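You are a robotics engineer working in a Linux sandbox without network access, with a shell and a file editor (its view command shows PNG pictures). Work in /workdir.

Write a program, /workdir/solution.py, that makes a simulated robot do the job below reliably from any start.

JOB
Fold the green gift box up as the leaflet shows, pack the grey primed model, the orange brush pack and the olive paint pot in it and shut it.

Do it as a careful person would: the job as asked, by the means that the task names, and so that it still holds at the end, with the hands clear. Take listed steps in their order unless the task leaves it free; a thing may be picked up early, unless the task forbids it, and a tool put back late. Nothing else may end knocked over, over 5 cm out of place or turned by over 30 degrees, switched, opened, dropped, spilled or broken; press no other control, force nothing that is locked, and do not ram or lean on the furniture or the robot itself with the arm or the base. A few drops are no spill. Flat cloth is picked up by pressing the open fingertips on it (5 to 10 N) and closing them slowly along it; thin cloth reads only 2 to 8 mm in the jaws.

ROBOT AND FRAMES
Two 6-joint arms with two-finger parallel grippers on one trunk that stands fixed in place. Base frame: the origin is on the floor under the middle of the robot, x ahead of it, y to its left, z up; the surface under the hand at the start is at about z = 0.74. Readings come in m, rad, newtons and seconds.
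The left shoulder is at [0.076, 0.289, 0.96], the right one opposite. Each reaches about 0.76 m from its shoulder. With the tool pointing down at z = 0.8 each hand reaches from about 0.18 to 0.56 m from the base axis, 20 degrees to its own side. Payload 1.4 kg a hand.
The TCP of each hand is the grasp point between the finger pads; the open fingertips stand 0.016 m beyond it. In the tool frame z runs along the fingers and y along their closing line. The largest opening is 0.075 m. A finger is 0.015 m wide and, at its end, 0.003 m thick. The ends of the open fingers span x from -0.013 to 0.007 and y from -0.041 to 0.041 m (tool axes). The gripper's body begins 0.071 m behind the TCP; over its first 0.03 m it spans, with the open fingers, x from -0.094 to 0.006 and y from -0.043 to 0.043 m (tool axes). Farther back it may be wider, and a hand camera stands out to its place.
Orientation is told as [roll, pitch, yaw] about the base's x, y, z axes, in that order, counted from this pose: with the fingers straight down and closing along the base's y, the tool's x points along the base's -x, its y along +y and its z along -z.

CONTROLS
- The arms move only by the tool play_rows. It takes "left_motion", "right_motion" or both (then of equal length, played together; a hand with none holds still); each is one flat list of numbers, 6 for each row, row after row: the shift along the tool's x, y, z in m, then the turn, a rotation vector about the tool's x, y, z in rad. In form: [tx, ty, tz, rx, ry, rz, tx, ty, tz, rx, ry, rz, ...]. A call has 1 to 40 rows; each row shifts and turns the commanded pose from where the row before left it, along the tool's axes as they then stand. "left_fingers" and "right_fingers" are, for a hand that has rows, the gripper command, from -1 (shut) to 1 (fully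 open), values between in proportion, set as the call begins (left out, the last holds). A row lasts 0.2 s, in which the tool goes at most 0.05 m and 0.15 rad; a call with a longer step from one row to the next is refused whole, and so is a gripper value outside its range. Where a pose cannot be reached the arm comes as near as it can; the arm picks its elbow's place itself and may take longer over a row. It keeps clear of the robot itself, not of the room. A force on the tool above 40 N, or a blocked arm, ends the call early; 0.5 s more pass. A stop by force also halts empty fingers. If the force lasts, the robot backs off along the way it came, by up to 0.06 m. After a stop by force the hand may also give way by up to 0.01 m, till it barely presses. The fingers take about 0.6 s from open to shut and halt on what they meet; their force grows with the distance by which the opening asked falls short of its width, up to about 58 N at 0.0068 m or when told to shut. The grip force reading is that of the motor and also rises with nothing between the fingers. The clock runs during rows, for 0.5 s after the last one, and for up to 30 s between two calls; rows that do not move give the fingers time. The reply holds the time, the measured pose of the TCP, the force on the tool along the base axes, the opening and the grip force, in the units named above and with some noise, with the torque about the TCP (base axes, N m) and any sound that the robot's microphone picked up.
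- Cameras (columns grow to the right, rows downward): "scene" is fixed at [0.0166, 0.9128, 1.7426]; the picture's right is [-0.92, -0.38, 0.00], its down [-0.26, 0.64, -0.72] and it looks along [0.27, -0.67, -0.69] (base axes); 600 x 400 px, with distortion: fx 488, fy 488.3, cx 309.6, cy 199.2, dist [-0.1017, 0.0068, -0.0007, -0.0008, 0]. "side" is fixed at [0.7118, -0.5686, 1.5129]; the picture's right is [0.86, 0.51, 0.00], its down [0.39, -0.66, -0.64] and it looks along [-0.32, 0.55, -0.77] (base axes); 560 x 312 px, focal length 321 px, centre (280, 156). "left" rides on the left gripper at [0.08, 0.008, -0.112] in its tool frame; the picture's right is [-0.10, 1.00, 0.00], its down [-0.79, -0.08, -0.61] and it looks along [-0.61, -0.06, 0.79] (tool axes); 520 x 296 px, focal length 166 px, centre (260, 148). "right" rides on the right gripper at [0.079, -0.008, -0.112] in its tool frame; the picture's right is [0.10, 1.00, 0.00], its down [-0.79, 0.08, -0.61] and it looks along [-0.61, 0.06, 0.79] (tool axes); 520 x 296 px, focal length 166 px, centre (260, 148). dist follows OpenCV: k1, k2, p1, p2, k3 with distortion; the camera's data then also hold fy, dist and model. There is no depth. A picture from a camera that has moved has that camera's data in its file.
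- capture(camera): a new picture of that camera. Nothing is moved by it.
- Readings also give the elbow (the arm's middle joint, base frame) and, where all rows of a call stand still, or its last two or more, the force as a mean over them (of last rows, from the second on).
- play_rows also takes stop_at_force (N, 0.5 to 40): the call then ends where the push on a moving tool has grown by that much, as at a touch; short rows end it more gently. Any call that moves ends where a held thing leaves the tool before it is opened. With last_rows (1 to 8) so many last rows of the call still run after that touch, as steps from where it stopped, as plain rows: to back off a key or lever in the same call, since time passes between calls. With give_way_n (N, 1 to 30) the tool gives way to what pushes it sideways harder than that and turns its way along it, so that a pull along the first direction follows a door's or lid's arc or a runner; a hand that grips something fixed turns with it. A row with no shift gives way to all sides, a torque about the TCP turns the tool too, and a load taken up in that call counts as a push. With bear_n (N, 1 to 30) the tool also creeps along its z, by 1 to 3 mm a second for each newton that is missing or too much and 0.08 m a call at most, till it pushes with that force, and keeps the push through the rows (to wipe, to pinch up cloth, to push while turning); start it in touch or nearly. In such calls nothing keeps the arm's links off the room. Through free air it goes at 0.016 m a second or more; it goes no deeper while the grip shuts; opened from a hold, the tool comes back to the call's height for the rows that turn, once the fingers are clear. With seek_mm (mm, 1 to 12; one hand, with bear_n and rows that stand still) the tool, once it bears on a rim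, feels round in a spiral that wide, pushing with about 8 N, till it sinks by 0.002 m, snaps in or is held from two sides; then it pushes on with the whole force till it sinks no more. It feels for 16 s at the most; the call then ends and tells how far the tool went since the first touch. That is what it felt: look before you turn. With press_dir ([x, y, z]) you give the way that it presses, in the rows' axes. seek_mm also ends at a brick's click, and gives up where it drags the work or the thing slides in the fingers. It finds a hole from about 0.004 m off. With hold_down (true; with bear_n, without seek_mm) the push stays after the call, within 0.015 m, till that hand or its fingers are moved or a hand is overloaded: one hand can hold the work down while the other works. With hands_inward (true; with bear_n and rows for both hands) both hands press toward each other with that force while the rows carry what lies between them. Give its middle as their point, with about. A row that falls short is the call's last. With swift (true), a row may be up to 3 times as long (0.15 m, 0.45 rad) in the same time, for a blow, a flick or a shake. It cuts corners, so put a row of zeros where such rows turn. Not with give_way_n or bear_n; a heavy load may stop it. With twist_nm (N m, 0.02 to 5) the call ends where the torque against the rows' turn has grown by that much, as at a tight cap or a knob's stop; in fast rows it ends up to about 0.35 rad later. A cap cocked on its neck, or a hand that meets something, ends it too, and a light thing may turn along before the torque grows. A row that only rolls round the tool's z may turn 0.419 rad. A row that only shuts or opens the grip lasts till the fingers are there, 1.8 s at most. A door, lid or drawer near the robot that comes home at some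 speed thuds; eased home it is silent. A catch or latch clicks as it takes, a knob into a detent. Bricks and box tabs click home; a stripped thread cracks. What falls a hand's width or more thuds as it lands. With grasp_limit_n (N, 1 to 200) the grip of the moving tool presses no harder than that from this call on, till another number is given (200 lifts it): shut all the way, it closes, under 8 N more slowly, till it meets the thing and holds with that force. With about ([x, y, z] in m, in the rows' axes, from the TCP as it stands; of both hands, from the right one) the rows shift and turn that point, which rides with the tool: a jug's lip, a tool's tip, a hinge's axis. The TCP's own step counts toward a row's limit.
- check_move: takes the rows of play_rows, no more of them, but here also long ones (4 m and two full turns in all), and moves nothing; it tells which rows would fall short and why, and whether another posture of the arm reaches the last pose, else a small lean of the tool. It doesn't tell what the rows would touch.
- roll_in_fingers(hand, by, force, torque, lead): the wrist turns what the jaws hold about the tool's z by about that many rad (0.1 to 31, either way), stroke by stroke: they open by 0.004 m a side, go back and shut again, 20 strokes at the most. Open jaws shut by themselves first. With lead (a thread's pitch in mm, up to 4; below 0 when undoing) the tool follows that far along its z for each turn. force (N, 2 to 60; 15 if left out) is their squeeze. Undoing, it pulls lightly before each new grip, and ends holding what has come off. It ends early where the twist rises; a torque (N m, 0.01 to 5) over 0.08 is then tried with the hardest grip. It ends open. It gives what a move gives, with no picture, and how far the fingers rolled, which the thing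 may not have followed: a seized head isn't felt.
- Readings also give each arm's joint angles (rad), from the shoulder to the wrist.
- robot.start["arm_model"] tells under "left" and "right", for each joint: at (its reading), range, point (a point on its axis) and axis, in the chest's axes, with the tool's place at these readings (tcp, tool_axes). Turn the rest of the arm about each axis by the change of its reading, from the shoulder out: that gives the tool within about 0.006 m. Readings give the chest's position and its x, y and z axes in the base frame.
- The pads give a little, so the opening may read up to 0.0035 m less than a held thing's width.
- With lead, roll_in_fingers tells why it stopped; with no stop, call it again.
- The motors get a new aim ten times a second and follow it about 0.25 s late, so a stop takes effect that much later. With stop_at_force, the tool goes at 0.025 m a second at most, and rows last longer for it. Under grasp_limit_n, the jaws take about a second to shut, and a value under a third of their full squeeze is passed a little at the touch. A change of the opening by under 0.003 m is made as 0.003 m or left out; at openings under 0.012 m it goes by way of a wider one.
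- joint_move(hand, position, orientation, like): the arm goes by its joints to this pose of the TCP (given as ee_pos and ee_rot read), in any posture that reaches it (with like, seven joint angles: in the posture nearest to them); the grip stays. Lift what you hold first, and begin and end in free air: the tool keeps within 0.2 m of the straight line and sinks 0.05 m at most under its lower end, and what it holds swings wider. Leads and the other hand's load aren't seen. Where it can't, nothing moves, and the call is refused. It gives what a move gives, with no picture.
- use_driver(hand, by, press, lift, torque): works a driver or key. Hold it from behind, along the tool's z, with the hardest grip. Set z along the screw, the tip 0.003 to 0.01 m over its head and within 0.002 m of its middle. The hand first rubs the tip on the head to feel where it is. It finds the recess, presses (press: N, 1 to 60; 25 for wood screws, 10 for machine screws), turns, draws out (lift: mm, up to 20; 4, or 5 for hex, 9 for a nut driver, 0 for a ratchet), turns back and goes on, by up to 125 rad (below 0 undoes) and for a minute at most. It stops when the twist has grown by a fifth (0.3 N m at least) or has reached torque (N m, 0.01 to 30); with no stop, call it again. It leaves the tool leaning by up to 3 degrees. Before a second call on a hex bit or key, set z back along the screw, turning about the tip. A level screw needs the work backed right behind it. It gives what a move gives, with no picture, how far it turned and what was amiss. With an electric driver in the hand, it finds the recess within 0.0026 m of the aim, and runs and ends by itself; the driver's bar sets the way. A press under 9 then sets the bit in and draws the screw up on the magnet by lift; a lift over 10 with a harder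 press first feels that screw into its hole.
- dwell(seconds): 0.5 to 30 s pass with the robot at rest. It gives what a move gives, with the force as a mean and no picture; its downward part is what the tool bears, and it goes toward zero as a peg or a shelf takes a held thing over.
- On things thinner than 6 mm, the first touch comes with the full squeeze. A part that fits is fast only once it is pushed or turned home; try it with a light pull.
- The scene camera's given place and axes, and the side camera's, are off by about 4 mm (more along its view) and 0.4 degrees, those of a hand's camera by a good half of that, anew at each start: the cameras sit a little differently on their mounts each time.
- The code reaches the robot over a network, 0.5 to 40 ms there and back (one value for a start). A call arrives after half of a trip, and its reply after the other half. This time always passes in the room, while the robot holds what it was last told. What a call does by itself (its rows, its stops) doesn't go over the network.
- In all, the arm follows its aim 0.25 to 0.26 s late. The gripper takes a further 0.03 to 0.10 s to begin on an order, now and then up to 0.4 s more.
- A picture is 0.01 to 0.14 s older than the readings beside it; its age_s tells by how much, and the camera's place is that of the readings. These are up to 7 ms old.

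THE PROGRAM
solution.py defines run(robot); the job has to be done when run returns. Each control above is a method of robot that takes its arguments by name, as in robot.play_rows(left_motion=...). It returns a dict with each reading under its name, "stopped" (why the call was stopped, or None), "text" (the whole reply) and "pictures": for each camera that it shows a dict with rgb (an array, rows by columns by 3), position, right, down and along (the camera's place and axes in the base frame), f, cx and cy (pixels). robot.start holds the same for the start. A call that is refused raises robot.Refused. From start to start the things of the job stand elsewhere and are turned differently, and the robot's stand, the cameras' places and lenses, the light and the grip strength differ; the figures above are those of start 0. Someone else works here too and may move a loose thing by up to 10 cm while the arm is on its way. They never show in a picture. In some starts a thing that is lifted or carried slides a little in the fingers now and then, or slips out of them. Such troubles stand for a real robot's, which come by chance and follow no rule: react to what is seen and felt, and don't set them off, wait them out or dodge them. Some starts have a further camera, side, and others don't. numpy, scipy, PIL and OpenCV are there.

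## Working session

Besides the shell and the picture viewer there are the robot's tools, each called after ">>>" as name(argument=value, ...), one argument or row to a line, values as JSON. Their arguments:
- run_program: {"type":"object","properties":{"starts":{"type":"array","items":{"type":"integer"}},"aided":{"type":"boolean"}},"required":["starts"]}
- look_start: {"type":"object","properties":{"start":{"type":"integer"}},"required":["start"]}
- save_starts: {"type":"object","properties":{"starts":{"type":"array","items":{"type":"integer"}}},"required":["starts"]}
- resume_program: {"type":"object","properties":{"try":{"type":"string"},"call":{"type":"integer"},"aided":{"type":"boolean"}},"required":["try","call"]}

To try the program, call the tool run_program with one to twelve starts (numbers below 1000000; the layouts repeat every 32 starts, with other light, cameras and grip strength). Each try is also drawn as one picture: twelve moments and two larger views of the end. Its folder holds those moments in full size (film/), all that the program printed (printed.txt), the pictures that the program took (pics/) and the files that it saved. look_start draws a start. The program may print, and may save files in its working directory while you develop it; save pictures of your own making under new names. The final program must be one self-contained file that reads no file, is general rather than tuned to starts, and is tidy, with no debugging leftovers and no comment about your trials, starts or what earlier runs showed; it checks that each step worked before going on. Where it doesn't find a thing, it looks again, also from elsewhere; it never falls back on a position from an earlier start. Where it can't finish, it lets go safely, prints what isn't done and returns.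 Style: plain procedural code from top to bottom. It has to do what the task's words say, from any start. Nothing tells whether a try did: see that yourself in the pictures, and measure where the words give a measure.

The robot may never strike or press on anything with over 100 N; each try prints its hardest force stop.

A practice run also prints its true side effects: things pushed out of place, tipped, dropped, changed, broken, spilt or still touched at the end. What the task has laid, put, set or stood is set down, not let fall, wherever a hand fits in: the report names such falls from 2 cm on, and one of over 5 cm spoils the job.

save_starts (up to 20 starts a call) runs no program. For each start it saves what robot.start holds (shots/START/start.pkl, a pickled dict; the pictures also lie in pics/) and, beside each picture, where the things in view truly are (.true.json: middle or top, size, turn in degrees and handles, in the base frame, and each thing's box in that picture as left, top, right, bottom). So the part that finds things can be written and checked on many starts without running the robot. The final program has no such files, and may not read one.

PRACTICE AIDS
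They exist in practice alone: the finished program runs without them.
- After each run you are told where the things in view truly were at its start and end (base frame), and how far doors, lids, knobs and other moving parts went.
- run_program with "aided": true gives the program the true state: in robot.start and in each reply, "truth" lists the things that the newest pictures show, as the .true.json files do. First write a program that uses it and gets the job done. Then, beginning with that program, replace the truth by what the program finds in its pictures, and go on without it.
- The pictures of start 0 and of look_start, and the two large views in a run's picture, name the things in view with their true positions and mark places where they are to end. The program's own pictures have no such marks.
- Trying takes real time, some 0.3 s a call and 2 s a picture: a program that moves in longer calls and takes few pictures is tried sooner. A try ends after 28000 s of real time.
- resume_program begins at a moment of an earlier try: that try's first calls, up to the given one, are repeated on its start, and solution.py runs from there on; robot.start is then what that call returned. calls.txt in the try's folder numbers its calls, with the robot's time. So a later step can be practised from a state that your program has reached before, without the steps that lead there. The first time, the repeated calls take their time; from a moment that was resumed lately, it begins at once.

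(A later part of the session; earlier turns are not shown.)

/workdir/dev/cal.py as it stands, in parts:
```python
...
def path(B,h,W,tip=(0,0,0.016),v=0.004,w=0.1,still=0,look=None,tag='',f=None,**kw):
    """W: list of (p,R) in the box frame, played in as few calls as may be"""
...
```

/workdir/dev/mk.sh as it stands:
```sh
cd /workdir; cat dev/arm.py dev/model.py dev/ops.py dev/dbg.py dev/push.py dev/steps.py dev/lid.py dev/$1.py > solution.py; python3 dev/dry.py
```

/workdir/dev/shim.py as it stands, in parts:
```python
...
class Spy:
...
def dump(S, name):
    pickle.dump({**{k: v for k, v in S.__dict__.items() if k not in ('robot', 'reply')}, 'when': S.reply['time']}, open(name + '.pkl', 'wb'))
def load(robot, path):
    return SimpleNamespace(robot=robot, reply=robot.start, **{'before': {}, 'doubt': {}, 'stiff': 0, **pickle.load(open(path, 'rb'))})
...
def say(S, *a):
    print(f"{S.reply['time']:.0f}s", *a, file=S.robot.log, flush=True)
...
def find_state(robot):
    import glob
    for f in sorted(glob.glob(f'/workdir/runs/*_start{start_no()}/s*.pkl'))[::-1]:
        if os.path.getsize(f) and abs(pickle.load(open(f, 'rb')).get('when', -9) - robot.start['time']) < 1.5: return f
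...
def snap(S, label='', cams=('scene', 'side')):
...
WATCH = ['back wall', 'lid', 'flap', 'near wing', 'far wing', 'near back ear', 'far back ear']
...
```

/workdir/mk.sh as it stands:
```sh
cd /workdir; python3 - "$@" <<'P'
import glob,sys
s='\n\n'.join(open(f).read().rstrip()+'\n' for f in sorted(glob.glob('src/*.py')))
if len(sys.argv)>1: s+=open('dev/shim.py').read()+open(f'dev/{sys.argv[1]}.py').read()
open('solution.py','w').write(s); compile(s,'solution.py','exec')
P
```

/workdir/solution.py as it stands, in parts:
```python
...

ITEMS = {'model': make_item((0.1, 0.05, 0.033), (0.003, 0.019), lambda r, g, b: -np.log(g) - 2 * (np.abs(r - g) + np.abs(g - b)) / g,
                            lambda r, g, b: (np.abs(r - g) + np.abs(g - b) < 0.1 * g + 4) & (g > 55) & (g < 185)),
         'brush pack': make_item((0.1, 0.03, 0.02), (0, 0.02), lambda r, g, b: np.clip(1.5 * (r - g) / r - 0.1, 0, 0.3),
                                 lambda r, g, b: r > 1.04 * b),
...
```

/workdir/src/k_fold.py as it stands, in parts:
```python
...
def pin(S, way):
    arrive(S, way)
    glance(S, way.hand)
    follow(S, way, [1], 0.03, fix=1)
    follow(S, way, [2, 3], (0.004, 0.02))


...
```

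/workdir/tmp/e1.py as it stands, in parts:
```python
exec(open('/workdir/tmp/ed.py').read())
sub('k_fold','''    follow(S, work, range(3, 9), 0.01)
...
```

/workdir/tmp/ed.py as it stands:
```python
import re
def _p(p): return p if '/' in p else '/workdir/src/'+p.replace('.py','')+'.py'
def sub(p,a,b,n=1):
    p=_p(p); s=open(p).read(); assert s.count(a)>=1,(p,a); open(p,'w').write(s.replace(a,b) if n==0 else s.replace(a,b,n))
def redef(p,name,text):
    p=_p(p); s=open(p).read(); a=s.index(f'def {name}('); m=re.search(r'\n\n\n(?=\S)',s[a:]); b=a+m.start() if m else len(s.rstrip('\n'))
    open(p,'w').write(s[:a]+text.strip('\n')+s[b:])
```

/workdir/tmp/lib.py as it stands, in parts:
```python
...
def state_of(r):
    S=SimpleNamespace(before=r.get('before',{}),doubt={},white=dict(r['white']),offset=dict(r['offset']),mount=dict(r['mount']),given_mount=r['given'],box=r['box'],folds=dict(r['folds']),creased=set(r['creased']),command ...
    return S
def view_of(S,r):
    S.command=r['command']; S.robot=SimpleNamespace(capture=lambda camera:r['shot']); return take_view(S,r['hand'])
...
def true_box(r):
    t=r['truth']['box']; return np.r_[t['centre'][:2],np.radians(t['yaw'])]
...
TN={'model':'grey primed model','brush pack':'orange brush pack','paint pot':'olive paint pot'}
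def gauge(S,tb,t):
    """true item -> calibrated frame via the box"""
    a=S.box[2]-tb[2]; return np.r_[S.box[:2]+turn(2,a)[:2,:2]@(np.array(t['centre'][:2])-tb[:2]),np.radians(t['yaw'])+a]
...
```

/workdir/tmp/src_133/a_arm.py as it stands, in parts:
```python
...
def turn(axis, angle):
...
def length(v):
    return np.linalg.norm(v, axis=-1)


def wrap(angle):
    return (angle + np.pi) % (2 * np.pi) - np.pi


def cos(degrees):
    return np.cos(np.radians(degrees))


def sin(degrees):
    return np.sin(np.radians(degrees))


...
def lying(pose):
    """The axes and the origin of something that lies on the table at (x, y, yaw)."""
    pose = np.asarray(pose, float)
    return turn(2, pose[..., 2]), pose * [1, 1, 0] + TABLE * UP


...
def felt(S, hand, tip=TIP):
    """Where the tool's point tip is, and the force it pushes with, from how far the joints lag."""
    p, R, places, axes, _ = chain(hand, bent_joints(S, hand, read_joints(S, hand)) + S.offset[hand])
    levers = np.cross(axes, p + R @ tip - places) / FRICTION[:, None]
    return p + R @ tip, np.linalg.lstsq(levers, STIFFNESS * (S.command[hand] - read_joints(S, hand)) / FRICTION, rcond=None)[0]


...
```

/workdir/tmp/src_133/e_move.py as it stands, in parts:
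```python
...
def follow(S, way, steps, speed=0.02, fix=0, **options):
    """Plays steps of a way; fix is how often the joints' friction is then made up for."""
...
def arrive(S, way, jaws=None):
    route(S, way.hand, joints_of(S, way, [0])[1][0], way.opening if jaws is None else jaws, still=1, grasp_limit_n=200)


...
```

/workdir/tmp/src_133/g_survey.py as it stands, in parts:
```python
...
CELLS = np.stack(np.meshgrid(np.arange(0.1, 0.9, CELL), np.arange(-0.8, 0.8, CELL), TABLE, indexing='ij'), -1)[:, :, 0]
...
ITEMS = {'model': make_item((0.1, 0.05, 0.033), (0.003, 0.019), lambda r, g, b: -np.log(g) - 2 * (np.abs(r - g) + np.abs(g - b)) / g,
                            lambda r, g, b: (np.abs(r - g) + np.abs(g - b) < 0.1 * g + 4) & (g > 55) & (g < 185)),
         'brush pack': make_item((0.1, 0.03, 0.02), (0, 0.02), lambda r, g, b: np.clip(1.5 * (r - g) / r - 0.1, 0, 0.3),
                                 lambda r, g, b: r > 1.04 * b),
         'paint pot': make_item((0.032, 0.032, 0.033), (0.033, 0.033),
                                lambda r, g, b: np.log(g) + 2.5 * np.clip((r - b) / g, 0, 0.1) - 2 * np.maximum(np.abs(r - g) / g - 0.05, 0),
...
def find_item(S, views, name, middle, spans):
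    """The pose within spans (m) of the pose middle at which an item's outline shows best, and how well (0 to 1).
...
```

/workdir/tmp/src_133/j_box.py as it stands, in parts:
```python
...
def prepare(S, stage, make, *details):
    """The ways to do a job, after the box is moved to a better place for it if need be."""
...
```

View /workdir/tmp/a.png

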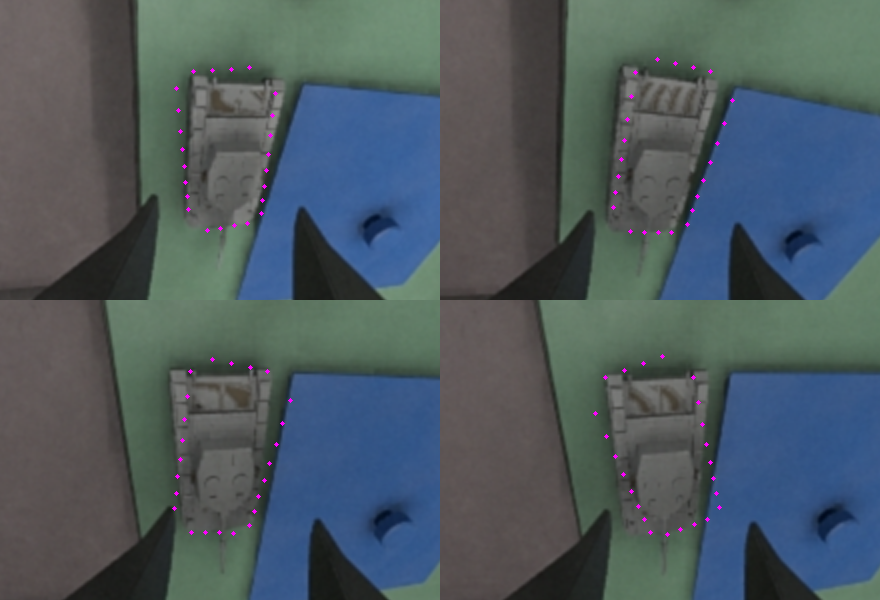

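```bash
cd /workdir; cat > dev/r5.py <<'E'
WATCH[:] = ['front wall', 'wall top', 'inner wall']
def run(robot):
    robot = Spy(robot); S = load(robot, find_state(robot)); S.tried = []; S.stiff = 1
    work, aid = prepare(S, 1, roll_job)
    pin(S, aid)
    arrive(S, work); follow(S, work, [1, 2])
    for k in range(3, 9):
        follow(S, work, [k], 0.01); snap(S, str(k), ('side',))
        say(S, 'want', ((work.poses[0][k] - lying(S.box)[1]) @ turn(2, S.box[2]) * 1e3).round(), (felt(S, 'right', work.poses[2][k])[0] - lying(S.box)[1]) @ turn(2, S.box[2]) * 1e3)
E
./mk.sh r5; cat > tmp/t3.py <<'E'
exec(open('/workdir/tmp/lib.py').read())
import re
D=[]
for d in sorted(glob.glob('/workdir/runs/13[0135]_start*')):
    n=os.path.basename(d); L=open(d+'/log.txt').read().split('\n'); name=None; T=[]
    for l in L:
        m=re.match(r'\d+s (carry_item|draw_near) (model|brush|paint)',l)
        if m: name=m[2]
        m=re.match(r'(\d+)s +sight_item \d+ \[(.*)\]',l)
        if m and name=='model': T.append((int(m[1]),np.array(m[2].split(),float)))
    S0=pickle.load(open(glob.glob(d+'/stage[19].pkl')[0],'rb'))
    for f in sorted(glob.glob(d+'/views/*.pkl')):
        r=pickle.load(open(f,'rb'))
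        for t,p in T:
            if abs(r['reply']['time']-t)<0.51 and TN['model'] in r['truth']:
                S=state_of(r); v=view_of(S,r); tp=gauge(S,true_box(r),r['truth'][TN['model']]); tp[2]-=np.pi/2; tp[:2]-=0.017*np.array([np.cos(tp[2]),np.sin(tp[2])])
                v.rgb=np.float16(v.rgb); keep={k:getattr(v,k) for k in vars(v) if k in('rgb','clear') or np.size(getattr(v,k))<100}; keep['clear']=np.float16(keep['clear'])
                D.append((n,t,p,tp,keep))
pickle.dump(D,open('/workdir/tmp/model_views.pkl','wb')); print(len(D),D[0][4].keys())
E
export OMP_NUM_THREADS=1 OPENBLAS_NUM_THREADS=1; python3 tmp/t3.py
```

```text
278 dict_keys(['hand', 'joints', 'f', 'centre', 'rgb', 'position', 'axes', 'clear'])
```

>>> resume_program(
  try="133_start167",
  call=362,
  aided=true,
)

```text
start 167: the program ran to its end; ended at 901 s after 19 calls; force stops 0; side effects: gift is still touched; gift inner is still touched; picture: runs/139_start167/film.png
truly, at the start (base frame, m): green gift box middle [0.38, 0.164, 0.741], turned 3.0 degrees; grey primed model middle [0.405, -0.061, 0.757], turned 141.0 degrees; green gift box inside top [0.38, 0.166, 0.743], turned 3.0 degrees; orange brush pack middle [0.253, -0.058, 0.75], turned 142.0 degrees; olive paint pot middle [0.504, -0.087, 0.756], turned 144.0 degrees; green gift box back wall middle [0.375, 0.266, 0.741], turned to -0.0 degrees (shut 90.0, open 0.0); green gift box left back ear middle [0.259, 0.259, 0.741], turned to 0.0 degrees (shut 90.0, open 0.0); green gift box left side middle [0.264, 0.158, 0.741], turned to 0.0 degrees (shut 90.0, open 0.0); green gift box right back ear middle [0.491, 0.271, 0.741], turned to 0.0 degrees (shut 90.0, open 0.0); green gift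 box right side middle [0.496, 0.17, 0.741], turned to 0.0 degrees (shut 90.0, open 0.0); green gift box lid middle [0.37, 0.361, 0.741], turned to 0.0 degrees (shut 90.0, open 0.0); green gift box inner wall middle [0.388, 0.008, 0.741], turned to 0.0 degrees (shut 90.0, open 0.0); green gift box front wall middle [0.385, 0.063, 0.741], turned to -0.0 degrees (shut 90.0, open 0.0); green gift box left lid wing middle [0.264, 0.359, 0.741], turned to 0.0 degrees (shut 90.0, open 0.0); green gift box wall top middle [0.387, 0.035, 0.741], turned to -0.0 degrees (shut 90.0, open 0.0); green gift box right lid wing middle [0.475, 0.37, 0.741], turned to 0.0 degrees (shut 90.0, open 0.0)
truly, at the end (base frame, m): green gift box middle [0.411, 0.058, 0.741], turned 1.0 degrees; grey primed model middle [0.431, -0.26, 0.757], turned 121.0 degrees; green gift box inside top [0.411, 0.06, 0.743], turned 1.0 degrees; orange brush pack middle [0.297, -0.276, 0.75], turned 123.0 degrees; olive paint pot middle [0.546, -0.241, 0.756], turned 142.0 degrees; green gift box front wall middle [0.413, -0.019, 0.766], turned to 88.7 degrees (shut 90.0, open 0.0); green gift box wall top middle [0.413, -0.016, 0.791], turned to 88.6 degrees (shut 90.0, open 0.0); green gift box inner wall middle [0.412, -0.005, 0.768], turned to 74.1 degrees (shut 90.0, open 0.0); green gift box right front ear middle [0.475, -0.014, 0.766], turned to 89.5 degrees (shut 90.0, open 0.0); green gift box back wall middle [0.409, 0.159, 0.742], turned to 0.0 degrees (shut 90.0, open 0.0); green gift box left back ear middle [0.345, 0.131, 0.766], turned to 88.1 degrees (shut 90.0, open 0.0); green gift box right back ear middle [0.473, 0.133, 0.766], turned to 88.0 degrees (shut 90.0, open 0.0); green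 gift box left front ear middle [0.35, -0.017, 0.766], turned to 89.5 degrees (shut 90.0, open 0.0); green gift box left side middle [0.319, 0.056, 0.766], turned to 89.7 degrees (shut 90.0, open 0.0); green gift box right side middle [0.502, 0.06, 0.766], turned to 89.7 degrees (shut 90.0, open 0.0); green gift box lid middle [0.407, 0.255, 0.742], turned to -0.0 degrees (shut 90.0, open 0.0)
truly, parts that move: green gift box back wall turns from 90 (shut) to 0 (open) degrees: -0 at the start, -0 to -0 on the way, 0 at the end; green gift box left back ear turns from 90 (shut) to 0 (open) degrees: 0 at the start, 0 to 88.1 on the way, 88.1 at the end; green gift box left side turns from 90 (shut) to 0 (open) degrees: 0 at the start, 0 to 89.8 on the way, 89.7 at the end; green gift box right back ear turns from 90 (shut) to 0 (open) degrees: 0 at the start, 0 to 88 on the way, 88 at the end; green gift box right side turns from 90 (shut) to 0 (open) degrees: 0 at the start, 0 to 89.7 on the way, 89.7 at the end; green gift box lid turns from 90 (shut) to 0 (open) degrees: 0 at the start, 0 to 0 on the way, -0 at the end; green gift box inner wall turns from 90 (shut) to 0 (open) degrees: 0 at the start, 0 to 74.1 on the way, 74.1 at the end; green gift box front wall turns from 90 (shut) to 0 (open) degrees: -0 at the start, -0 to 90.5 on the way, 88.7 at the end
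```

```bash
cd /workdir; grep -v '>>' runs/139_start167/log.txt | cut -c1-200; cat > tmp/t4.py <<'E'
exec(open('/workdir/tmp/lib.py').read())
D=pickle.load(open('/workdir/tmp/model_views.pkl','rb')); it=ITEMS['model']; base=it.colour
S=SimpleNamespace(items={},packed={},tall=np.ones(CELLS.shape[:2]),edge=0.1)
def ev(label,f):
    it.colour=f; E=[]
    for n,t,p,tp,k in D:
        v=SimpleNamespace(**k); v.rgb=np.float32(v.rgb); v.clear=np.float32(v.clear)
        q,Q=find_item(S,[v],'model',p,(0.02,0.02)); d=(q-tp)[:2]@turn(2,tp[2])[:2,:2]*1e3
        E.append((*d,np.degrees(wrap(2*(q[2]-tp[2]))/2),Q,abs(wrap(q[2]-tp[2]))>2))
    E=np.array(E); A=np.abs(E[:,:3]); m=np.array([n.endswith('179') for n,*_ in D])
    print(label,'med',np.median(A,0).round(1),'p90',np.percentile(A,90,0).round(1),'max',A.max(0).round(1),'Q',np.percentile(E[:,3],[0,5,50]).round(2),'flip',E[:,4].sum(),'| 179',A[m].mean(0).round(1),flush=True)
ev('base',base)
for c in (-5.7,-5.5,-5.35):
    ev(c,lambda r,g,b:np.maximum(base(r,g,b),c))
E
export OMP_NUM_THREADS=1 OPENBLAS_NUM_THREADS=1; time python3 tmp/t4.py
```

```text
849s   best_place 0.14 [ 0.4    0.04  -0.087]
849s   prepare r27:0.80 l88:0.14
884s   glance 121/134 [ 1.  -2.  -0.1]
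895s 3 box 0.411 0.058 0.741 1 FW90 WT6 IW9 l [-2 38  9] f[  0.4  -3.6 -18.5] r [ 14 -98  86] f[-0.5  1.1  0.7]
895s want [ 12. -78.  86.] [ 13.578 -68.557  87.557]
896s 4 box 0.411 0.058 0.741 1 FW90 WT15 IW21 l [-1 38  9] f[  0.4  -3.6 -18.5] r [ 14 -83  80] f[-0.7  1.5 -2.7]
896s want [ 12. -64.  80.] [ 13.383 -53.674  81.57 ]
897s 5 box 0.411 0.058 0.741 1 FW90 WT30 IW26 l [-1 38  9] f[  0.4  -3.6 -18.5] r [ 14 -72  70] f[-0.2  1.7 -4.5]
897s want [ 12. -61.  68.] [ 13.553 -43.26   71.901]
898s 6 box 0.411 0.058 0.741 1 FW90 WT62 IW26 l [-1 38  9] f[  0.4  -3.5 -18.5] r [ 13 -66  49] f[-0.1 -1.  -4.1]
898s want [ 12. -61.  59.] [ 13.328 -36.76   51.235]
900s 7 box 0.411 0.058 0.741 1 FW84 WT88 IW28 l [-1 38  9] f[  0.4  -3.5 -18.5] r [ 13 -73  34] f[-0.2 -4.1 -5.5]
900s want [ 12. -60.  53.] [ 13.502 -43.883  36.016]
901s 8 box 0.411 0.058 0.741 1 FW89 WT89 IW74 l [-2 38  9] f[  0.4  -3.5 -18.4] r [ 12 -88  15] f[-0.7 -6.7 -4.6]
901s want [ 12. -60.  49.] [ 12.382 -58.75   14.809]
base med [4.2 2.2 1.1] p90 [10.2  5.3  4. ] max [20.3  8.7 14.3] Q [0.43 0.5  0.66] flip 3.0 | 179 [6.2 3.3 3.1]
-5.7 med [4.2 2.2 1.1] p90 [10.2  5.2  4. ] max [20.3  8.7 13. ] Q [0.43 0.5  0.66] flip 3.0 | 179 [6.6 2.9 2.4]
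-5.5 med [4.2 2.2 1.2] p90 [10.3  5.2  4. ] max [20.3  8.7 12.5] Q [0.43 0.5  0.66] flip 3.0 | 179 [6.3 3.  2.4]
-5.35 med [4.1 2.1 1.1] p90 [10.1  5.3  4. ] max [20.3  8.7 12.5] Q [0.38 0.5  0.64] flip 3.0 | 179 [6.4 2.6 2.8]
real	0m55.873s
user	0m51.914s
sys	0m3.809s
```

```bash
cd /workdir; rm -rf tmp/src_139; cp -r src tmp/src_139; cat > tmp/t4.py <<'E'
exec(open('/workdir/tmp/lib.py').read())
D=pickle.load(open('/workdir/tmp/model_views.pkl','rb')); it=ITEMS['model']; base=it.colour
S=SimpleNamespace(items={},packed={},tall=np.ones(CELLS.shape[:2]),edge=0.1)
m=np.array([n.startswith('135') for n,*_ in D])
def ev(label,f):
    it.colour=f; E=[]
    for n,t,p,tp,k in D:
        v=SimpleNamespace(**k); v.rgb=np.float32(v.rgb); v.clear=np.float32(v.clear)
        q,Q=find_item(S,[v],'model',p,(0.02,0.02)); d=(q-tp)[:2]@turn(2,tp[2])[:2,:2]*1e3
        E.append((*d,np.degrees(wrap(2*(q[2]-tp[2]))/2),Q,abs(wrap(q[2]-tp[2]))>2))
    E=np.array(E); A=np.abs(E[:,:3]); runs=np.array([n for n,*_ in D])
    print(label,'med',np.median(A,0).round(1),'p90',np.percentile(A,90,0).round(1),'max',A.max(0).round(1),'>6deg',(A[:,2]>6).sum(),'Q',np.percentile(E[:,3],[0,5,50]).round(2),'flip',E[:,4].sum(),flush=True)
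    print('   135 y',E[m,1].round(),'a',E[m,2].round())
chroma=lambda r,g,b:(np.abs(r-g)+np.abs(g-b))/g
ev('base',base)
ev('cap',lambda r,g,b:np.maximum(base(r,g,b),-5.5))
ev('cap dark',lambda r,g,b:np.maximum(-np.log(np.maximum(g,100))-2*chroma(r,g,b),-5.5))
ev('cap dark 3',lambda r,g,b:np.maximum(-np.log(np.maximum(g,100))-3*chroma(r,g,b),-5.5))
ev('cap 4',lambda r,g,b:np.maximum(-np.log(g)-4*chroma(r,g,b),-5.5))
ev('cap dark 120',lambda r,g,b:np.maximum(-np.log(np.maximum(g,120))-2*chroma(r,g,b),-5.4))
E
export OMP_NUM_THREADS=1 OPENBLAS_NUM_THREADS=1; time python3 tmp/t4.py
```

```text
base med [4.2 2.2 1.1] p90 [10.2  5.3  4. ] max [20.3  8.7 14.3] >6deg 6 Q [0.43 0.5  0.66] flip 3.0
   135 y [-6.  8.  3. -2. -2. -3.  8.  7.  6.  3.] a [-3. -2. 14.  5.  1.  4. -2. -2. -3.  1.]
cap med [4.2 2.2 1.2] p90 [10.3  5.2  4. ] max [20.3  8.7 12.5] >6deg 2 Q [0.43 0.5  0.66] flip 3.0
   135 y [ 7.  6. -1. -3. -2. -3.  6. -3.  6.  3.] a [-3. -4.  0.  3.  1.  4. -4.  4. -3.  1.]
cap dark med [4.4 1.8 1. ] p90 [11.1  4.8  2.9] max [25.7  8.6 12.8] >6deg 3 Q [0.38 0.5  0.64] flip 3.0
   135 y [ 1.  0. -0.  0. -1. -1.  1. -1.  0.  2.] a [2. 2. 1. 1. 1. 3. 4. 2. 2. 0.]
cap dark 3 med [4.5 1.8 1. ] p90 [12.4  5.1  3.3] max [18.7  8.7 12.7] >6deg 4 Q [0.38 0.5  0.61] flip 3.0
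   135 y [ 1.  0.  0. -0. -1. -1.  2. -1. -1.  2.] a [-0.  0. -1.  0. -1. -2.  2. -2. -3.  1.]
cap 4 med [4.3 2.1 0.9] p90 [13.   5.4  4. ] max [25.7  8.9 12.5] >6deg 7 Q [0.38 0.49 0.61] flip 3.0
   135 y [ 1.  0. -0. -1. -1. -1.  2. -1.  2.  2.] a [ 2.  2.  1. -2.  2.  0.  2. -2.  5. -1.]
cap dark 120 med [4.5 1.8 1.1] p90 [11.4  5.5  4.3] max [19.  16.7 16.7] >6deg 17 Q [0.28 0.36 0.56] flip 3.0
   135 y [ 1.  0.  0. -1. -0. -1.  1. -1. -1.  2.] a [ 0.  0. -1. -2. -1. -1.  1. -2. -3. -1.]
real	1m0.308s
user	0m56.021s
sys	0m4.133s
```

```bash
cd /workdir; cat > tmp/t5.py <<'E'
exec(open('/workdir/tmp/lib.py').read())
it=ITEMS['model']; base=it.colour; chroma=lambda r,g,b:(np.abs(r-g)+np.abs(g-b))/g
new=lambda r,g,b:np.maximum(-np.log(np.maximum(g,100))-2*chroma(r,g,b),-5.5)
for d in sorted(glob.glob('/workdir/runs/13[013]_start*'))[int(sys.argv[1])::2]:
    S=SimpleNamespace(**pickle.load(open(d+'/stage1.pkl','rb'))); R=[pickle.load(open(f,'rb')) for f in sorted(glob.glob(d+'/views/*.pkl'))[:10]]
    V=[]
    for r in R:
        S.reply=r['reply']; V.append(view_of(S,r))
    r=R[-1]; tp=gauge(S,true_box(r),r['truth'][TN['model']]); tp[2]-=np.pi/2; tp[:2]-=0.017*np.array([np.cos(tp[2]),np.sin(tp[2])]); S.items={}; o=[]
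    for f in (base,new):
        it.colour=f
        for views in (V[1::2]+V[-2:-1],[V[k] for k in (1,4,6,9)]):
            q,Q=find_item(S,views,'model',(0.5,0,0),(0.3,0.46)); o.append('%4.0f %4.0f Q%.2f'%(length(q[:2]-tp[:2])*1e3,np.degrees(wrap(q[2]-tp[2])),Q))
    print(d[-3:],' | '.join(o),flush=True)
E
export OMP_NUM_THREADS=1 OPENBLAS_NUM_THREADS=1; python3 tmp/t5.py 0 > tmp/o0 2>&1 & python3 tmp/t5.py 1 > tmp/o1 2>&1; wait; cat tmp/o0 tmp/o1
```

```text
128    3    1 Q0.65 |    4   -0 Q0.66 |    3    1 Q0.64 |    4   -1 Q0.64
132    3    2 Q0.72 |    7   -1 Q0.68 |    3    2 Q0.72 |    3    0 Q0.63
134    1   -1 Q0.79 |    2   -0 Q0.59 |    1   -1 Q0.75 |    6   -0 Q0.51
138    3    0 Q0.73 |    6    1 Q0.59 |    3    0 Q0.71 |    6    2 Q0.55
142    2    0 Q0.77 |    2    2 Q0.60 |    2    0 Q0.76 |    2    2 Q0.60
158    2    0 Q0.76 |    3   -1 Q0.65 |    2    0 Q0.75 |    2   -1 Q0.61
129    3   -1 Q0.70 |    3   -0 Q0.71 |    3   -1 Q0.70 |    3   -1 Q0.69
135    1    1 Q0.69 |    4    1 Q0.71 |    1    1 Q0.69 |    3    2 Q0.65
139    4    1 Q0.77 |    6   -1 Q0.71 |    4    1 Q0.75 |    6   -1 Q0.64
143    3    1 Q0.71 |    2    2 Q0.63 |    2    1 Q0.70 |    1    2 Q0.60
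145    3   -1 Q0.71 |    3    0 Q0.58 |    3   -1 Q0.69 |    5   -0 Q0.60
148    2   -0 Q0.71 |    3    0 Q0.64 |    2   -1 Q0.70 |    4   -1 Q0.61
150    0    0 Q0.80 |    0    0 Q0.68 |    0    0 Q0.80 |    0    0 Q0.67
152    5   -0 Q0.75 |    6    1 Q0.68 |    5   -0 Q0.75 |    5  180 Q0.67
154    4    0 Q0.70 |    4    0 Q0.49 |    4    0 Q0.68 |    3    0 Q0.47
156    2    1 Q0.72 |    3   -1 Q0.76 |    2    0 Q0.68 |    3   -1 Q0.74
167    2   -0 Q0.68 |    4    1 Q0.73 |    2   -0 Q0.68 |    4    1 Q0.68
180    1   -1 Q0.76 |    2    0 Q0.71 |    1   -1 Q0.75 |    2   -0 Q0.71
130    6   -0 Q0.73 |   11    0 Q0.51 |    6   -0 Q0.73 |   11   -0 Q0.53
133    1   -0 Q0.67 |    5   -1 Q0.56 |    1   -0 Q0.65 |    3    1 Q0.52
136    4   -0 Q0.81 |    5   -1 Q0.74 |    4   -0 Q0.79 |    5   -1 Q0.70
141    1    0 Q0.79 |    4   -0 Q0.70 |    1    0 Q0.78 |    4    0 Q0.65
147    2   -2 Q0.65 |    4   -2 Q0.61 |    2   -2 Q0.62 |    9   -0 Q0.54
159    1    2 Q0.69 |    4   -1 Q0.57 |    1    1 Q0.62 |    4    1 Q0.49
131    2    1 Q0.76 |    2    1 Q0.56 |    2    1 Q0.73 |    2    1 Q0.55
137    1    0 Q0.78 |    2   -0 Q0.64 |    0    0 Q0.76 |    3   -0 Q0.60
140    2   -2 Q0.73 |    4   -1 Q0.69 |    2   -2 Q0.73 |    4   -1 Q0.65
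144    0   -0 Q0.69 |    3    1 Q0.69 |    0   -0 Q0.66 |    3    1 Q0.68
146    2    0 Q0.69 |    3   -0 Q0.74 |    2    0 Q0.67 |    2   -0 Q0.71
149    3    1 Q0.77 |    2    4 Q0.54 |    3    1 Q0.76 |    4    1 Q0.58
151    2   -1 Q0.78 |    2    2 Q0.73 |    1   -1 Q0.76 |    1   -0 Q0.71
153    4   -0 Q0.66 |    4    1 Q0.63 |    4   -1 Q0.63 |   10   -1 Q0.57
155    2    0 Q0.75 |    3    0 Q0.68 |    2   -0 Q0.75 |    3    0 Q0.67
157    6   -0 Q0.75 |    7   -0 Q0.66 |    6   -0 Q0.75 |    6   -1 Q0.61
179    1   -2 Q0.62 |    5   -2 Q0.62 |    1   -3 Q0.62 |    5   -2 Q0.58
181    2    1 Q0.78 |    3   -0 Q0.62 |    2    1 Q0.78 |    3   -0 Q0.62
```

```bash
cd /workdir; python3 - <<'E'
exec(open('/workdir/tmp/ed.py').read())
sub('g_survey',"""(0.003, 0.019), lambda r, g, b: -np.log(g) - 2 * (np.abs(r - g) + np.abs(g - b)) / g,
""","""(0.003, 0.019),
                            lambda r, g, b: np.maximum(-np.log(np.maximum(g, 100)) - 2 * (np.abs(r - g) + np.abs(g - b)) / g, -5.5),
""")
E
./mk.sh; rm -rf tmp/src_140; cp -r src tmp/src_140; wc solution.py; awk 'length>150{print FNR}' solution.py; python3 -m pyflakes solution.py 2>&1 | head; grep -n "open(\|pickle\|truth\|print(" solution.py; python3 -c "import solution; print(solution.run)"; rm -rf __pycache__
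```

```text
  2147  14814 106913 solution.py
python3.13: No module named pyflakes
2143:            print(f'Stopped: {reason}. Not done:', ', '.join(left.__name__.replace('_', ' ') for left in STAGES[k:]))
2146:        print('The box is folded, packed and shut.')
<function run at 0x7fe266441620>
```

>>> run_program(
  starts=[1000,1001,1002,1003,1004,1005,1006,1007,1008,1009,1010,1011],
  aided=false,
)

```text
start 1000: the program ran to its end; ended at 1716 s after 788 calls; force stops 0; side effects: none; picture: runs/140_start1000/film.png
truly, at the start (base frame, m): green gift box middle [0.514, 0.098, 0.741], turned 15.0 degrees; grey primed model middle [0.717, -0.205, 0.757], turned -115.0 degrees; green gift box inside top [0.514, 0.099, 0.743], turned 15.0 degrees; orange brush pack middle [0.448, -0.133, 0.75], turned 1.0 degrees; olive paint pot middle [0.573, -0.126, 0.756], turned -100.0 degrees; green gift box left back ear middle [0.376, 0.164, 0.741], turned to 0.0 degrees (shut 90.0, open 0.0); green gift box left side middle [0.402, 0.067, 0.741], turned to 0.0 degrees (shut 90.0, open 0.0); green gift box left front ear middle [0.429, -0.032, 0.741], turned to -0.0 degrees (shut 90.0, open 0.0); green gift box left lid wing middle [0.359, 0.263, 0.741], turned to 0.0 degrees (shut 90.0, open 0.0); green gift box back wall middle [0.487, 0.195, 0.741], turned to -0.0 degrees (shut 90.0, open 0.0); green gift box lid middle [0.462, 0.288, 0.741], turned to 0.0 degrees (shut 90.0, open 0.0); green gift box inner wall middle [0.555, -0.053, 0.741], turned to 0.0 degrees (shut 90.0, open 0.0); green gift box front wall middle [0.541, 0.0, 0.741], turned to -0.0 degrees (shut 90.0, open 0.0); green gift box wall top middle [0.548, -0.027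, 0.741], turned to -0.0 degrees (shut 90.0, open 0.0); green gift box lid flap middle [0.438, 0.376, 0.741], turned to 0.0 degrees (shut 90.0, open 0.0); green gift box right back ear middle [0.599, 0.225, 0.741], turned to 0.0 degrees (shut 90.0, open 0.0)
truly, at the end (base frame, m): green gift box middle [0.457, -0.005, 0.741], turned 35.0 degrees; grey primed model middle [0.443, 0.024, 0.76], turned -54.0 degrees; green gift box inside top [0.456, -0.004, 0.743], turned 35.0 degrees; orange brush pack middle [0.457, -0.043, 0.753], turned 35.0 degrees; olive paint pot middle [0.518, 0.005, 0.759], turned -25.0 degrees; blue box lid middle [0.536, -0.595, 0.757], turned -90.0 degrees; green gift box left front ear middle [0.448, -0.101, 0.766], turned to 89.6 degrees (shut 90.0, open 0.0); green gift box left side middle [0.382, -0.057, 0.766], turned to 89.7 degrees (shut 90.0, open 0.0); green gift box left lid wing middle [0.383, -0.051, 0.769], turned to 90.5 degrees (shut 90.0, open 0.0); green gift box right back ear middle [0.468, 0.092, 0.766], turned to 89.4 degrees (shut 90.0, open 0.0)
truly, parts that move: green gift box left back ear turns from 90 (shut) to 0 (open) degrees: 0 at the start, -40.6 to 147.9 on the way, 89.4 at the end; green gift box left side turns from 90 (shut) to 0 (open) degrees: 0 at the start, 0 to 151.2 on the way, 89.7 at the end; green gift box left front ear turns from 90 (shut) to 0 (open) degrees: -0 at the start, -40.2 to 130.2 on the way, 89.6 at the end; green gift box left lid wing turns from 90 (shut) to 0 (open) degrees: 0 at the start, 0 to 154.5 on the way, 90.5 at the end; green gift box back wall turns from 90 (shut) to 0 (open) degrees: -0 at the start, -1.6 to 90.5 on the way, 87.6 at the end; green gift box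 lid turns from 90 (shut) to 0 (open) degrees: 0 at the start, -2.9 to 94.5 on the way, 94.5 at the end; green gift box inner wall turns from 90 (shut) to 0 (open) degrees: 0 at the start, -2.3 to 110.9 on the way, 89.3 at the end; green gift box front wall turns from 90 (shut) to 0 (open) degrees: -0 at the start, -5.9 to 90.5 on the way, 89.4 at the end
The box is folded, packed and shut.

start 1001: the program ran to its end; ended at 1545 s after 740 calls; force stops 0; side effects: none; picture: runs/140_start1001/film.png
truly, at the start (base frame, m): green gift box middle [0.431, 0.228, 0.741], turned 12.0 degrees; grey primed model middle [0.388, -0.024, 0.757], turned -131.0 degrees; green gift box inside top [0.43, 0.23, 0.743], turned 12.0 degrees; orange brush pack middle [0.456, -0.162, 0.75], turned 36.0 degrees; olive paint pot middle [0.283, 0.035, 0.756], turned 63.0 degrees; green gift box left side middle [0.317, 0.205, 0.741], turned to 0.0 degrees (shut 90.0, open 0.0); green gift box left front ear middle [0.338, 0.104, 0.741], turned to -0.0 degrees (shut 90.0, open 0.0); green gift box front wall middle [0.451, 0.129, 0.741], turned to -0.0 degrees (shut 90.0, open 0.0); green gift box left back ear middle [0.296, 0.303, 0.741], turned to 0.0 degrees (shut 90.0, open 0.0); green gift box wall top middle [0.457, 0.102, 0.741], turned to -0.0 degrees (shut 90.0, open 0.0); green gift box back wall middle [0.41, 0.328, 0.741], turned to -0.0 degrees (shut 90.0, open 0.0); green gift box inner wall middle [0.463, 0.075, 0.741], turned to -0.0 degrees (shut 90.0, open 0.0); blue box lid middle [0.436, -0.445, 0.757], turned -90.0 degrees; green gift box right side middle [0.544, 0.252, 0.741], turned to 0.0 degrees (shut 90.0, open 0.0); green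 gift box right front ear middle [0.565, 0.152, 0.741], turned to -0.0 degrees (shut 90.0, open 0.0); green gift box left lid wing middle [0.286, 0.403, 0.741], turned to 0.0 degrees (shut 90.0, open 0.0)
truly, at the end (base frame, m): green gift box middle [0.423, 0.029, 0.741], turned 22.0 degrees; grey primed model middle [0.416, 0.06, 0.76], turned -68.0 degrees; green gift box inside top [0.422, 0.031, 0.743], turned 22.0 degrees; orange brush pack middle [0.414, -0.007, 0.753], turned 20.0 degrees; olive paint pot middle [0.486, 0.028, 0.759], turned 127.0 degrees; blue box lid middle [0.436, -0.445, 0.757], turned -90.0 degrees; green gift box back wall middle [0.395, 0.101, 0.766], turned to 87.6 degrees (shut 90.0, open 0.0); green gift box right back ear middle [0.456, 0.121, 0.766], turned to 89.5 degrees (shut 90.0, open 0.0); green gift box left back ear middle [0.337, 0.074, 0.765], turned to 89.5 degrees (shut 90.0, open 0.0); green gift box left front ear middle [0.393, -0.062, 0.765], turned to 89.6 degrees (shut 90.0, open 0.0)
truly, parts that move: green gift box left side turns from 90 (shut) to 0 (open) degrees: 0 at the start, 0 to 155.1 on the way, 91.2 at the end; green gift box left front ear turns from 90 (shut) to 0 (open) degrees: -0 at the start, -53.6 to 130.7 on the way, 89.6 at the end; green gift box front wall turns from 90 (shut) to 0 (open) degrees: -0 at the start, -5.4 to 90.5 on the way, 89.4 at the end; green gift box left back ear turns from 90 (shut) to 0 (open) degrees: 0 at the start, -54 to 148 on the way, 89.5 at the end; green gift box wall top turns from 90 (shut) to 0 (open) degrees: -0 at the start, -1.1 to 95.6 on the way, 90.4 at the end; green gift box back wall turns from 90 (shut) to 0 (open) degrees: -0 at the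 start, -3.3 to 90.5 on the way, 87.6 at the end; green gift box inner wall turns from 90 (shut) to 0 (open) degrees: -0 at the start, -2.1 to 109 on the way, 89.1 at the end; green gift box right side turns from 90 (shut) to 0 (open) degrees: 0 at the start, -0.2 to 142.2 on the way, 89.7 at the end
The box is folded, packed and shut.

start 1002: the program ran to its end; ended at 1511 s after 725 calls; force stops 0; side effects: none; picture: runs/140_start1002/film.png
truly, at the start (base frame, m): green gift box middle [0.477, 0.059, 0.741], turned 16.0 degrees; grey primed model middle [0.564, -0.257, 0.757], turned 101.0 degrees; green gift box inside top [0.476, 0.061, 0.743], turned 16.0 degrees; orange brush pack middle [0.364, -0.267, 0.75], turned 88.0 degrees; olive paint pot middle [0.49, -0.167, 0.756], turned -151.0 degrees; green gift box left back ear middle [0.338, 0.125, 0.741], turned to 0.0 degrees (shut 90.0, open 0.0); green gift box left side middle [0.365, 0.028, 0.741], turned to 0.0 degrees (shut 90.0, open 0.0); green gift box left lid wing middle [0.321, 0.224, 0.741], turned to 0.0 degrees (shut 90.0, open 0.0); green gift box back wall middle [0.45, 0.157, 0.741], turned to -0.0 degrees (shut 90.0, open 0.0); green gift box left front ear middle [0.393, -0.07, 0.741], turned to -0.0 degrees (shut 90.0, open 0.0); green gift box lid middle [0.424, 0.249, 0.741], turned to 0.0 degrees (shut 90.0, open 0.0); green gift box front wall middle [0.504, -0.038, 0.741], turned to -0.0 degrees (shut 90.0, open 0.0); green gift box inner wall middle [0.519, -0.091, 0.741], turned to -0.0 degrees (shut 90.0, open 0.0); green gift box wall top middle [0.511, -0.065, 0.741], turned to -0.0 degrees (shut 90.0, open 0.0); green gift box right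 back ear middle [0.562, 0.188, 0.741], turned to 0.0 degrees (shut 90.0, open 0.0); green gift box lid flap middle [0.399, 0.338, 0.741], turned to 0.0 degrees (shut 90.0, open 0.0)
truly, at the end (base frame, m): green gift box middle [0.405, 0.045, 0.741], turned 18.0 degrees; green gift box inside top [0.405, 0.046, 0.743], turned 18.0 degrees; orange brush pack middle [0.4, 0.011, 0.753], turned 17.0 degrees; blue box lid middle [0.486, -0.595, 0.757], turned -90.0 degrees; green gift box back wall middle [0.382, 0.119, 0.766], turned to 87.6 degrees (shut 90.0, open 0.0); green gift box left back ear middle [0.322, 0.095, 0.766], turned to 89.5 degrees (shut 90.0, open 0.0); green gift box right back ear middle [0.444, 0.134, 0.766], turned to 89.4 degrees (shut 90.0, open 0.0)
truly, parts that move: green gift box left back ear turns from 90 (shut) to 0 (open) degrees: 0 at the start, -53 to 148.4 on the way, 89.5 at the end; green gift box left side turns from 90 (shut) to 0 (open) degrees: 0 at the start, 0 to 154.8 on the way, 90.8 at the end; green gift box left lid wing turns from 90 (shut) to 0 (open) degrees: 0 at the start, 0 to 154 on the way, 91.8 at the end; green gift box back wall turns from 90 (shut) to 0 (open) degrees: -0 at the start, -2.1 to 90.5 on the way, 87.6 at the end; green gift box left front ear turns from 90 (shut) to 0 (open) degrees: -0 at the start, -52.5 to 130.3 on the way, 89.6 at the end; green gift box lid turns from 90 (shut) to 0 (open) degrees: 0 at the start, -1.7 to 94.9 on the way, 94.8 at the end; green gift box front wall turns from 90 (shut) to 0 (open) degrees: -0 at the start, -5.1 to 90.5 on the way, 89.4 at the end; green gift box inner wall turns from 90 (shut) to 0 (open) degrees: -0 at the start, -2.8 to 110.1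 on the way, 90 at the end
The box is folded, packed and shut.

start 1003: the program ran to its end; ended at 2146 s after 1041 calls; force stops 0; side effects: none; picture: runs/140_start1003/film.png
truly, at the start (base frame, m): green gift box middle [0.366, 0.139, 0.741], turned 11.0 degrees; grey primed model middle [0.558, -0.133, 0.757], turned -138.0 degrees; green gift box inside top [0.366, 0.14, 0.743], turned 11.0 degrees; orange brush pack middle [0.289, -0.173, 0.75], turned -138.0 degrees; olive paint pot middle [0.384, -0.155, 0.756], turned 176.0 degrees; green gift box left front ear middle [0.272, 0.016, 0.741], turned to -0.0 degrees (shut 90.0, open 0.0); green gift box left side middle [0.252, 0.116, 0.741], turned to 0.0 degrees (shut 90.0, open 0.0); green gift box front wall middle [0.386, 0.039, 0.741], turned to -0.0 degrees (shut 90.0, open 0.0); green gift box inner wall middle [0.397, -0.015, 0.741], turned to 0.0 degrees (shut 90.0, open 0.0); green gift box wall top middle [0.391, 0.012, 0.741], turned to -0.0 degrees (shut 90.0, open 0.0); green gift box left back ear middle [0.233, 0.215, 0.741], turned to 0.0 degrees (shut 90.0, open 0.0); green gift box back wall middle [0.347, 0.238, 0.741], turned to -0.0 degrees (shut 90.0, open 0.0); green gift box right front ear middle [0.5, 0.061, 0.741], turned to -0.0 degrees (shut 90.0, open 0.0); green gift box right side middle [0.48, 0.161, 0.741], turned to 0.0 degrees (shut 90.0, open 0.0); green gift box left lid wing middle [0.224, 0.315, 0.741], turned to 0.0 degrees (shut 90.0, open 0.0); green gift box lid middle [0.328, 0.332, 0.741], turned to 0.0 degrees (shut 90.0, open 0.0)
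truly, at the end (base frame, m): green gift box middle [0.418, 0.035, 0.741], turned 23.0 degrees; grey primed model middle [0.413, 0.069, 0.76], turned -68.0 degrees; green gift box inside top [0.418, 0.037, 0.743], turned 23.0 degrees; orange brush pack middle [0.411, 0.0, 0.753], turned -157.0 degrees; olive paint pot middle [0.479, 0.032, 0.759], turned -120.0 degrees; blue box lid middle [0.386, -0.595, 0.757], turned -90.0 degrees; green gift box back wall middle [0.389, 0.107, 0.766], turned to 87.6 degrees (shut 90.0, open 0.0); green gift box right back ear middle [0.449, 0.128, 0.766], turned to 89.4 degrees (shut 90.0, open 0.0); green gift box left back ear middle [0.331, 0.078, 0.766], turned to 89.4 degrees (shut 90.0, open 0.0)
truly, parts that move: green gift box left front ear turns from 90 (shut) to 0 (open) degrees: -0 at the start, -37.7 to 129.8 on the way, 89.6 at the end; green gift box left side turns from 90 (shut) to 0 (open) degrees: 0 at the start, 0 to 150.6 on the way, 89.7 at the end; green gift box front wall turns from 90 (shut) to 0 (open) degrees: -0 at the start, -5.9 to 90.5 on the way, 89.4 at the end; green gift box inner wall turns from 90 (shut) to 0 (open) degrees: 0 at the start, -2.6 to 110.2 on the way, 89.1 at the end; green gift box wall top turns from 90 (shut) to 0 (open) degrees: -0 at the start, -1.2 to 91.1 on the way, 90.7 at the end; green gift box left back ear turns from 90 (shut) to 0 (open) degrees: 0 at the start, -38.2 to 148.1 on the way, 89.4 at the end; green gift box back wall turns from 90 (shut) to 0 (open) degrees: -0 at the start, -1.7 to 90.5 on the way, 87.6 at the end; green gift box right front ear turns from 90 (shut) to 0 (open) degrees: -0 at the start, -24.4 to 130.1 on the way, 89.6 at the end
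The box is folded, packed and shut.

start 1004: the program ran to its end; ended at 1583 s after 766 calls; force stops 0; side effects: none; picture: runs/140_start1004/film.png
truly, at the start (base frame, m): green gift box middle [0.5, 0.09, 0.741], turned 19.0 degrees; grey primed model middle [0.566, -0.256, 0.757], turned 143.0 degrees; green gift box inside top [0.5, 0.092, 0.743], turned 19.0 degrees; orange brush pack middle [0.368, -0.233, 0.75], turned 79.0 degrees; olive paint pot middle [0.512, -0.144, 0.756], turned -30.0 degrees; green gift box left back ear middle [0.358, 0.147, 0.741], turned to 0.0 degrees (shut 90.0, open 0.0); green gift box left side middle [0.391, 0.052, 0.741], turned to 0.0 degrees (shut 90.0, open 0.0); green gift box left lid wing middle [0.335, 0.244, 0.741], turned to 0.0 degrees (shut 90.0, open 0.0); green gift box back wall middle [0.467, 0.186, 0.741], turned to -0.0 degrees (shut 90.0, open 0.0); green gift box left front ear middle [0.425, -0.045, 0.741], turned to -0.0 degrees (shut 90.0, open 0.0); green gift box lid middle [0.435, 0.276, 0.741], turned to 0.0 degrees (shut 90.0, open 0.0); green gift box front wall middle [0.534, -0.006, 0.741], turned to -0.0 degrees (shut 90.0, open 0.0); green gift box wall top middle [0.543, -0.032, 0.741], turned to -0.0 degrees (shut 90.0, open 0.0); green gift box lid flap middle [0.405, 0.363, 0.741], turned to 0.0 degrees (shut 90.0, open 0.0); green gift box inner wall middle [0.552, -0.058, 0.741], turned to -0.0 degrees (shut 90.0, open 0.0); green gift box right back ear middle [0.577, 0.223, 0.741], turned to 0.0 degrees (shut 90.0, open 0.0)
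truly, at the end (base frame, m): green gift box middle [0.41, 0.026, 0.741], turned 21.0 degrees; grey primed model middle [0.407, 0.059, 0.76], turned 110.0 degrees; green gift box inside top [0.409, 0.028, 0.743], turned 21.0 degrees; orange brush pack middle [0.402, -0.01, 0.753], turned 20.0 degrees; olive paint pot middle [0.472, 0.021, 0.759], turned 32.0 degrees; blue box lid middle [0.486, -0.595, 0.757], turned -90.0 degrees; green gift box back wall middle [0.382, 0.099, 0.766], turned to 87.6 degrees (shut 90.0, open 0.0); green gift box right back ear middle [0.444, 0.117, 0.766], turned to 89.4 degrees (shut 90.0, open 0.0); green gift box left back ear middle [0.324, 0.072, 0.766], turned to 89.4 degrees (shut 90.0, open 0.0)
truly, parts that move: green gift box left back ear turns from 90 (shut) to 0 (open) degrees: 0 at the start, -38.6 to 147.7 on the way, 89.4 at the end; green gift box left side turns from 90 (shut) to 0 (open) degrees: 0 at the start, 0 to 150.7 on the way, 89.8 at the end; green gift box left lid wing turns from 90 (shut) to 0 (open) degrees: 0 at the start, 0 to 154.5 on the way, 91.8 at the end; green gift box back wall turns from 90 (shut) to 0 (open) degrees: -0 at the start, -3.9 to 90.5 on the way, 87.6 at the end; green gift box left front ear turns from 90 (shut) to 0 (open) degrees: -0 at the start, -38.1 to 130.1 on the way, 89.6 at the end; green gift box lid turns from 90 (shut) to 0 (open) degrees: 0 at the start, -2.8 to 95 on the way, 95 at the end; green gift box front wall turns from 90 (shut) to 0 (open) degrees: -0 at the start, -4.6 to 90.5 on the way, 89.4 at the end; green gift box wall top turns from 90 (shut) to 0 (open) degrees: -0 at the start, -1.4 to 97.3 on the way, 91.3 at the end
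The box is folded, packed and shut.

start 1005: the program ran to its end; ended at 1577 s after 759 calls; force stops 0; side effects: none; picture: runs/140_start1005/film.png
truly, at the start (base frame, m): green gift box middle [0.482, 0.045, 0.741], turned 13.0 degrees; grey primed model middle [0.583, -0.215, 0.757], turned 63.0 degrees; green gift box inside top [0.482, 0.047, 0.743], turned 13.0 degrees; orange brush pack middle [0.421, -0.322, 0.75], turned -113.0 degrees; olive paint pot middle [0.347, -0.233, 0.756], turned 38.0 degrees; green gift box left side middle [0.369, 0.019, 0.741], turned to 0.0 degrees (shut 90.0, open 0.0); green gift box left back ear middle [0.346, 0.117, 0.741], turned to 0.0 degrees (shut 90.0, open 0.0); green gift box left front ear middle [0.391, -0.081, 0.741], turned to -0.0 degrees (shut 90.0, open 0.0); green gift box left lid wing middle [0.334, 0.217, 0.741], turned to 0.0 degrees (shut 90.0, open 0.0); green gift box back wall middle [0.459, 0.144, 0.741], turned to -0.0 degrees (shut 90.0, open 0.0); green gift box front wall middle [0.504, -0.054, 0.741], turned to -0.0 degrees (shut 90.0, open 0.0); green gift box lid middle [0.438, 0.237, 0.741], turned to 0.0 degrees (shut 90.0, open 0.0); green gift box wall top middle [0.511, -0.081, 0.741], turned to -0.0 degrees (shut 90.0, open 0.0); green gift box inner wall middle [0.517, -0.108, 0.741], turned to -0.0 degrees (shut 90.0, open 0.0); green gift box lid flap middle [0.418, 0.326, 0.741], turned to 0.0 degrees (shut 90.0, open 0.0); green gift box right side middle [0.595, 0.071, 0.741], turned to 0.0 degrees (shut 90.0, open 0.0)
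truly, at the end (base frame, m): green gift box middle [0.43, 0.033, 0.741], turned 16.0 degrees; grey primed model middle [0.419, 0.063, 0.76], turned 106.0 degrees; green gift box inside top [0.43, 0.035, 0.743], turned 16.0 degrees; green gift box back wall middle [0.408, 0.108, 0.766], turned to 87.6 degrees (shut 90.0, open 0.0); blue box lid middle [0.486, -0.645, 0.757], turned -90.0 degrees; green gift box left back ear middle [0.348, 0.085, 0.766], turned to 89.4 degrees (shut 90.0, open 0.0); green gift box right back ear middle [0.471, 0.122, 0.766], turned to 89.4 degrees (shut 90.0, open 0.0); green gift box left front ear middle [0.391, -0.055, 0.766], turned to 89.6 degrees (shut 90.0, open 0.0)
truly, parts that move: green gift box left side turns from 90 (shut) to 0 (open) degrees: 0 at the start, 0 to 151 on the way, 89.7 at the end; green gift box left back ear turns from 90 (shut) to 0 (open) degrees: 0 at the start, -39.8 to 148.9 on the way, 89.4 at the end; green gift box left front ear turns from 90 (shut) to 0 (open) degrees: -0 at the start, -39.3 to 129.4 on the way, 89.6 at the end; green gift box left lid wing turns from 90 (shut) to 0 (open) degrees: 0 at the start, 0 to 154.5 on the way, 92 at the end; green gift box back wall turns from 90 (shut) to 0 (open) degrees: -0 at the start, -2.2 to 90.5 on the way, 87.6 at the end; green gift box front wall turns from 90 (shut) to 0 (open) degrees: -0 at the start, -5.5 to 90.5 on the way, 89.4 at the end; green gift box lid turns from 90 (shut) to 0 (open) degrees: 0 at the start, -2.1 to 94.8 on the way, 94.8 at the end; green gift box wall top turns from 90 (shut) to 0 (open) degrees: -0 at the start, -2.4 to 91.1 on the way, 89.5 at the end
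The box is folded, packed and shut.

start 1006: the program ran to its end; ended at 1520 s after 735 calls; force stops 0; side effects: none; picture: runs/140_start1006/film.png
truly, at the start (base frame, m): green gift box middle [0.399, 0.133, 0.741], turned -2.0 degrees; grey primed model middle [0.487, -0.157, 0.757], turned 97.0 degrees; green gift box inside top [0.399, 0.135, 0.743], turned -2.0 degrees; orange brush pack middle [0.34, -0.144, 0.75], turned -150.0 degrees; olive paint pot middle [0.601, -0.147, 0.756], turned -45.0 degrees; green gift box left front ear middle [0.28, 0.035, 0.741], turned to -0.0 degrees (shut 90.0, open 0.0); green gift box left side middle [0.283, 0.137, 0.741], turned to 0.0 degrees (shut 90.0, open 0.0); green gift box inner wall middle [0.394, -0.023, 0.741], turned to -0.0 degrees (shut 90.0, open 0.0); green gift box front wall middle [0.396, 0.032, 0.741], turned to -0.0 degrees (shut 90.0, open 0.0); green gift box left back ear middle [0.286, 0.238, 0.741], turned to 0.0 degrees (shut 90.0, open 0.0); green gift box wall top middle [0.395, 0.004, 0.741], turned to -0.0 degrees (shut 90.0, open 0.0); green gift box back wall middle [0.402, 0.235, 0.741], turned to -0.0 degrees (shut 90.0, open 0.0); green gift box left lid wing middle [0.3, 0.337, 0.741], turned to 0.0 degrees (shut 90.0, open 0.0); green gift box right front ear middle [0.512, 0.027, 0.741], turned to -0.0 degrees (shut 90.0, open 0.0); green gift box right side middle [0.515, 0.13, 0.741], turned to 0.0 degrees (shut 90.0, open 0.0); green gift box lid middle [0.405, 0.331, 0.741], turned to 0.0 degrees (shut 90.0, open 0.0)
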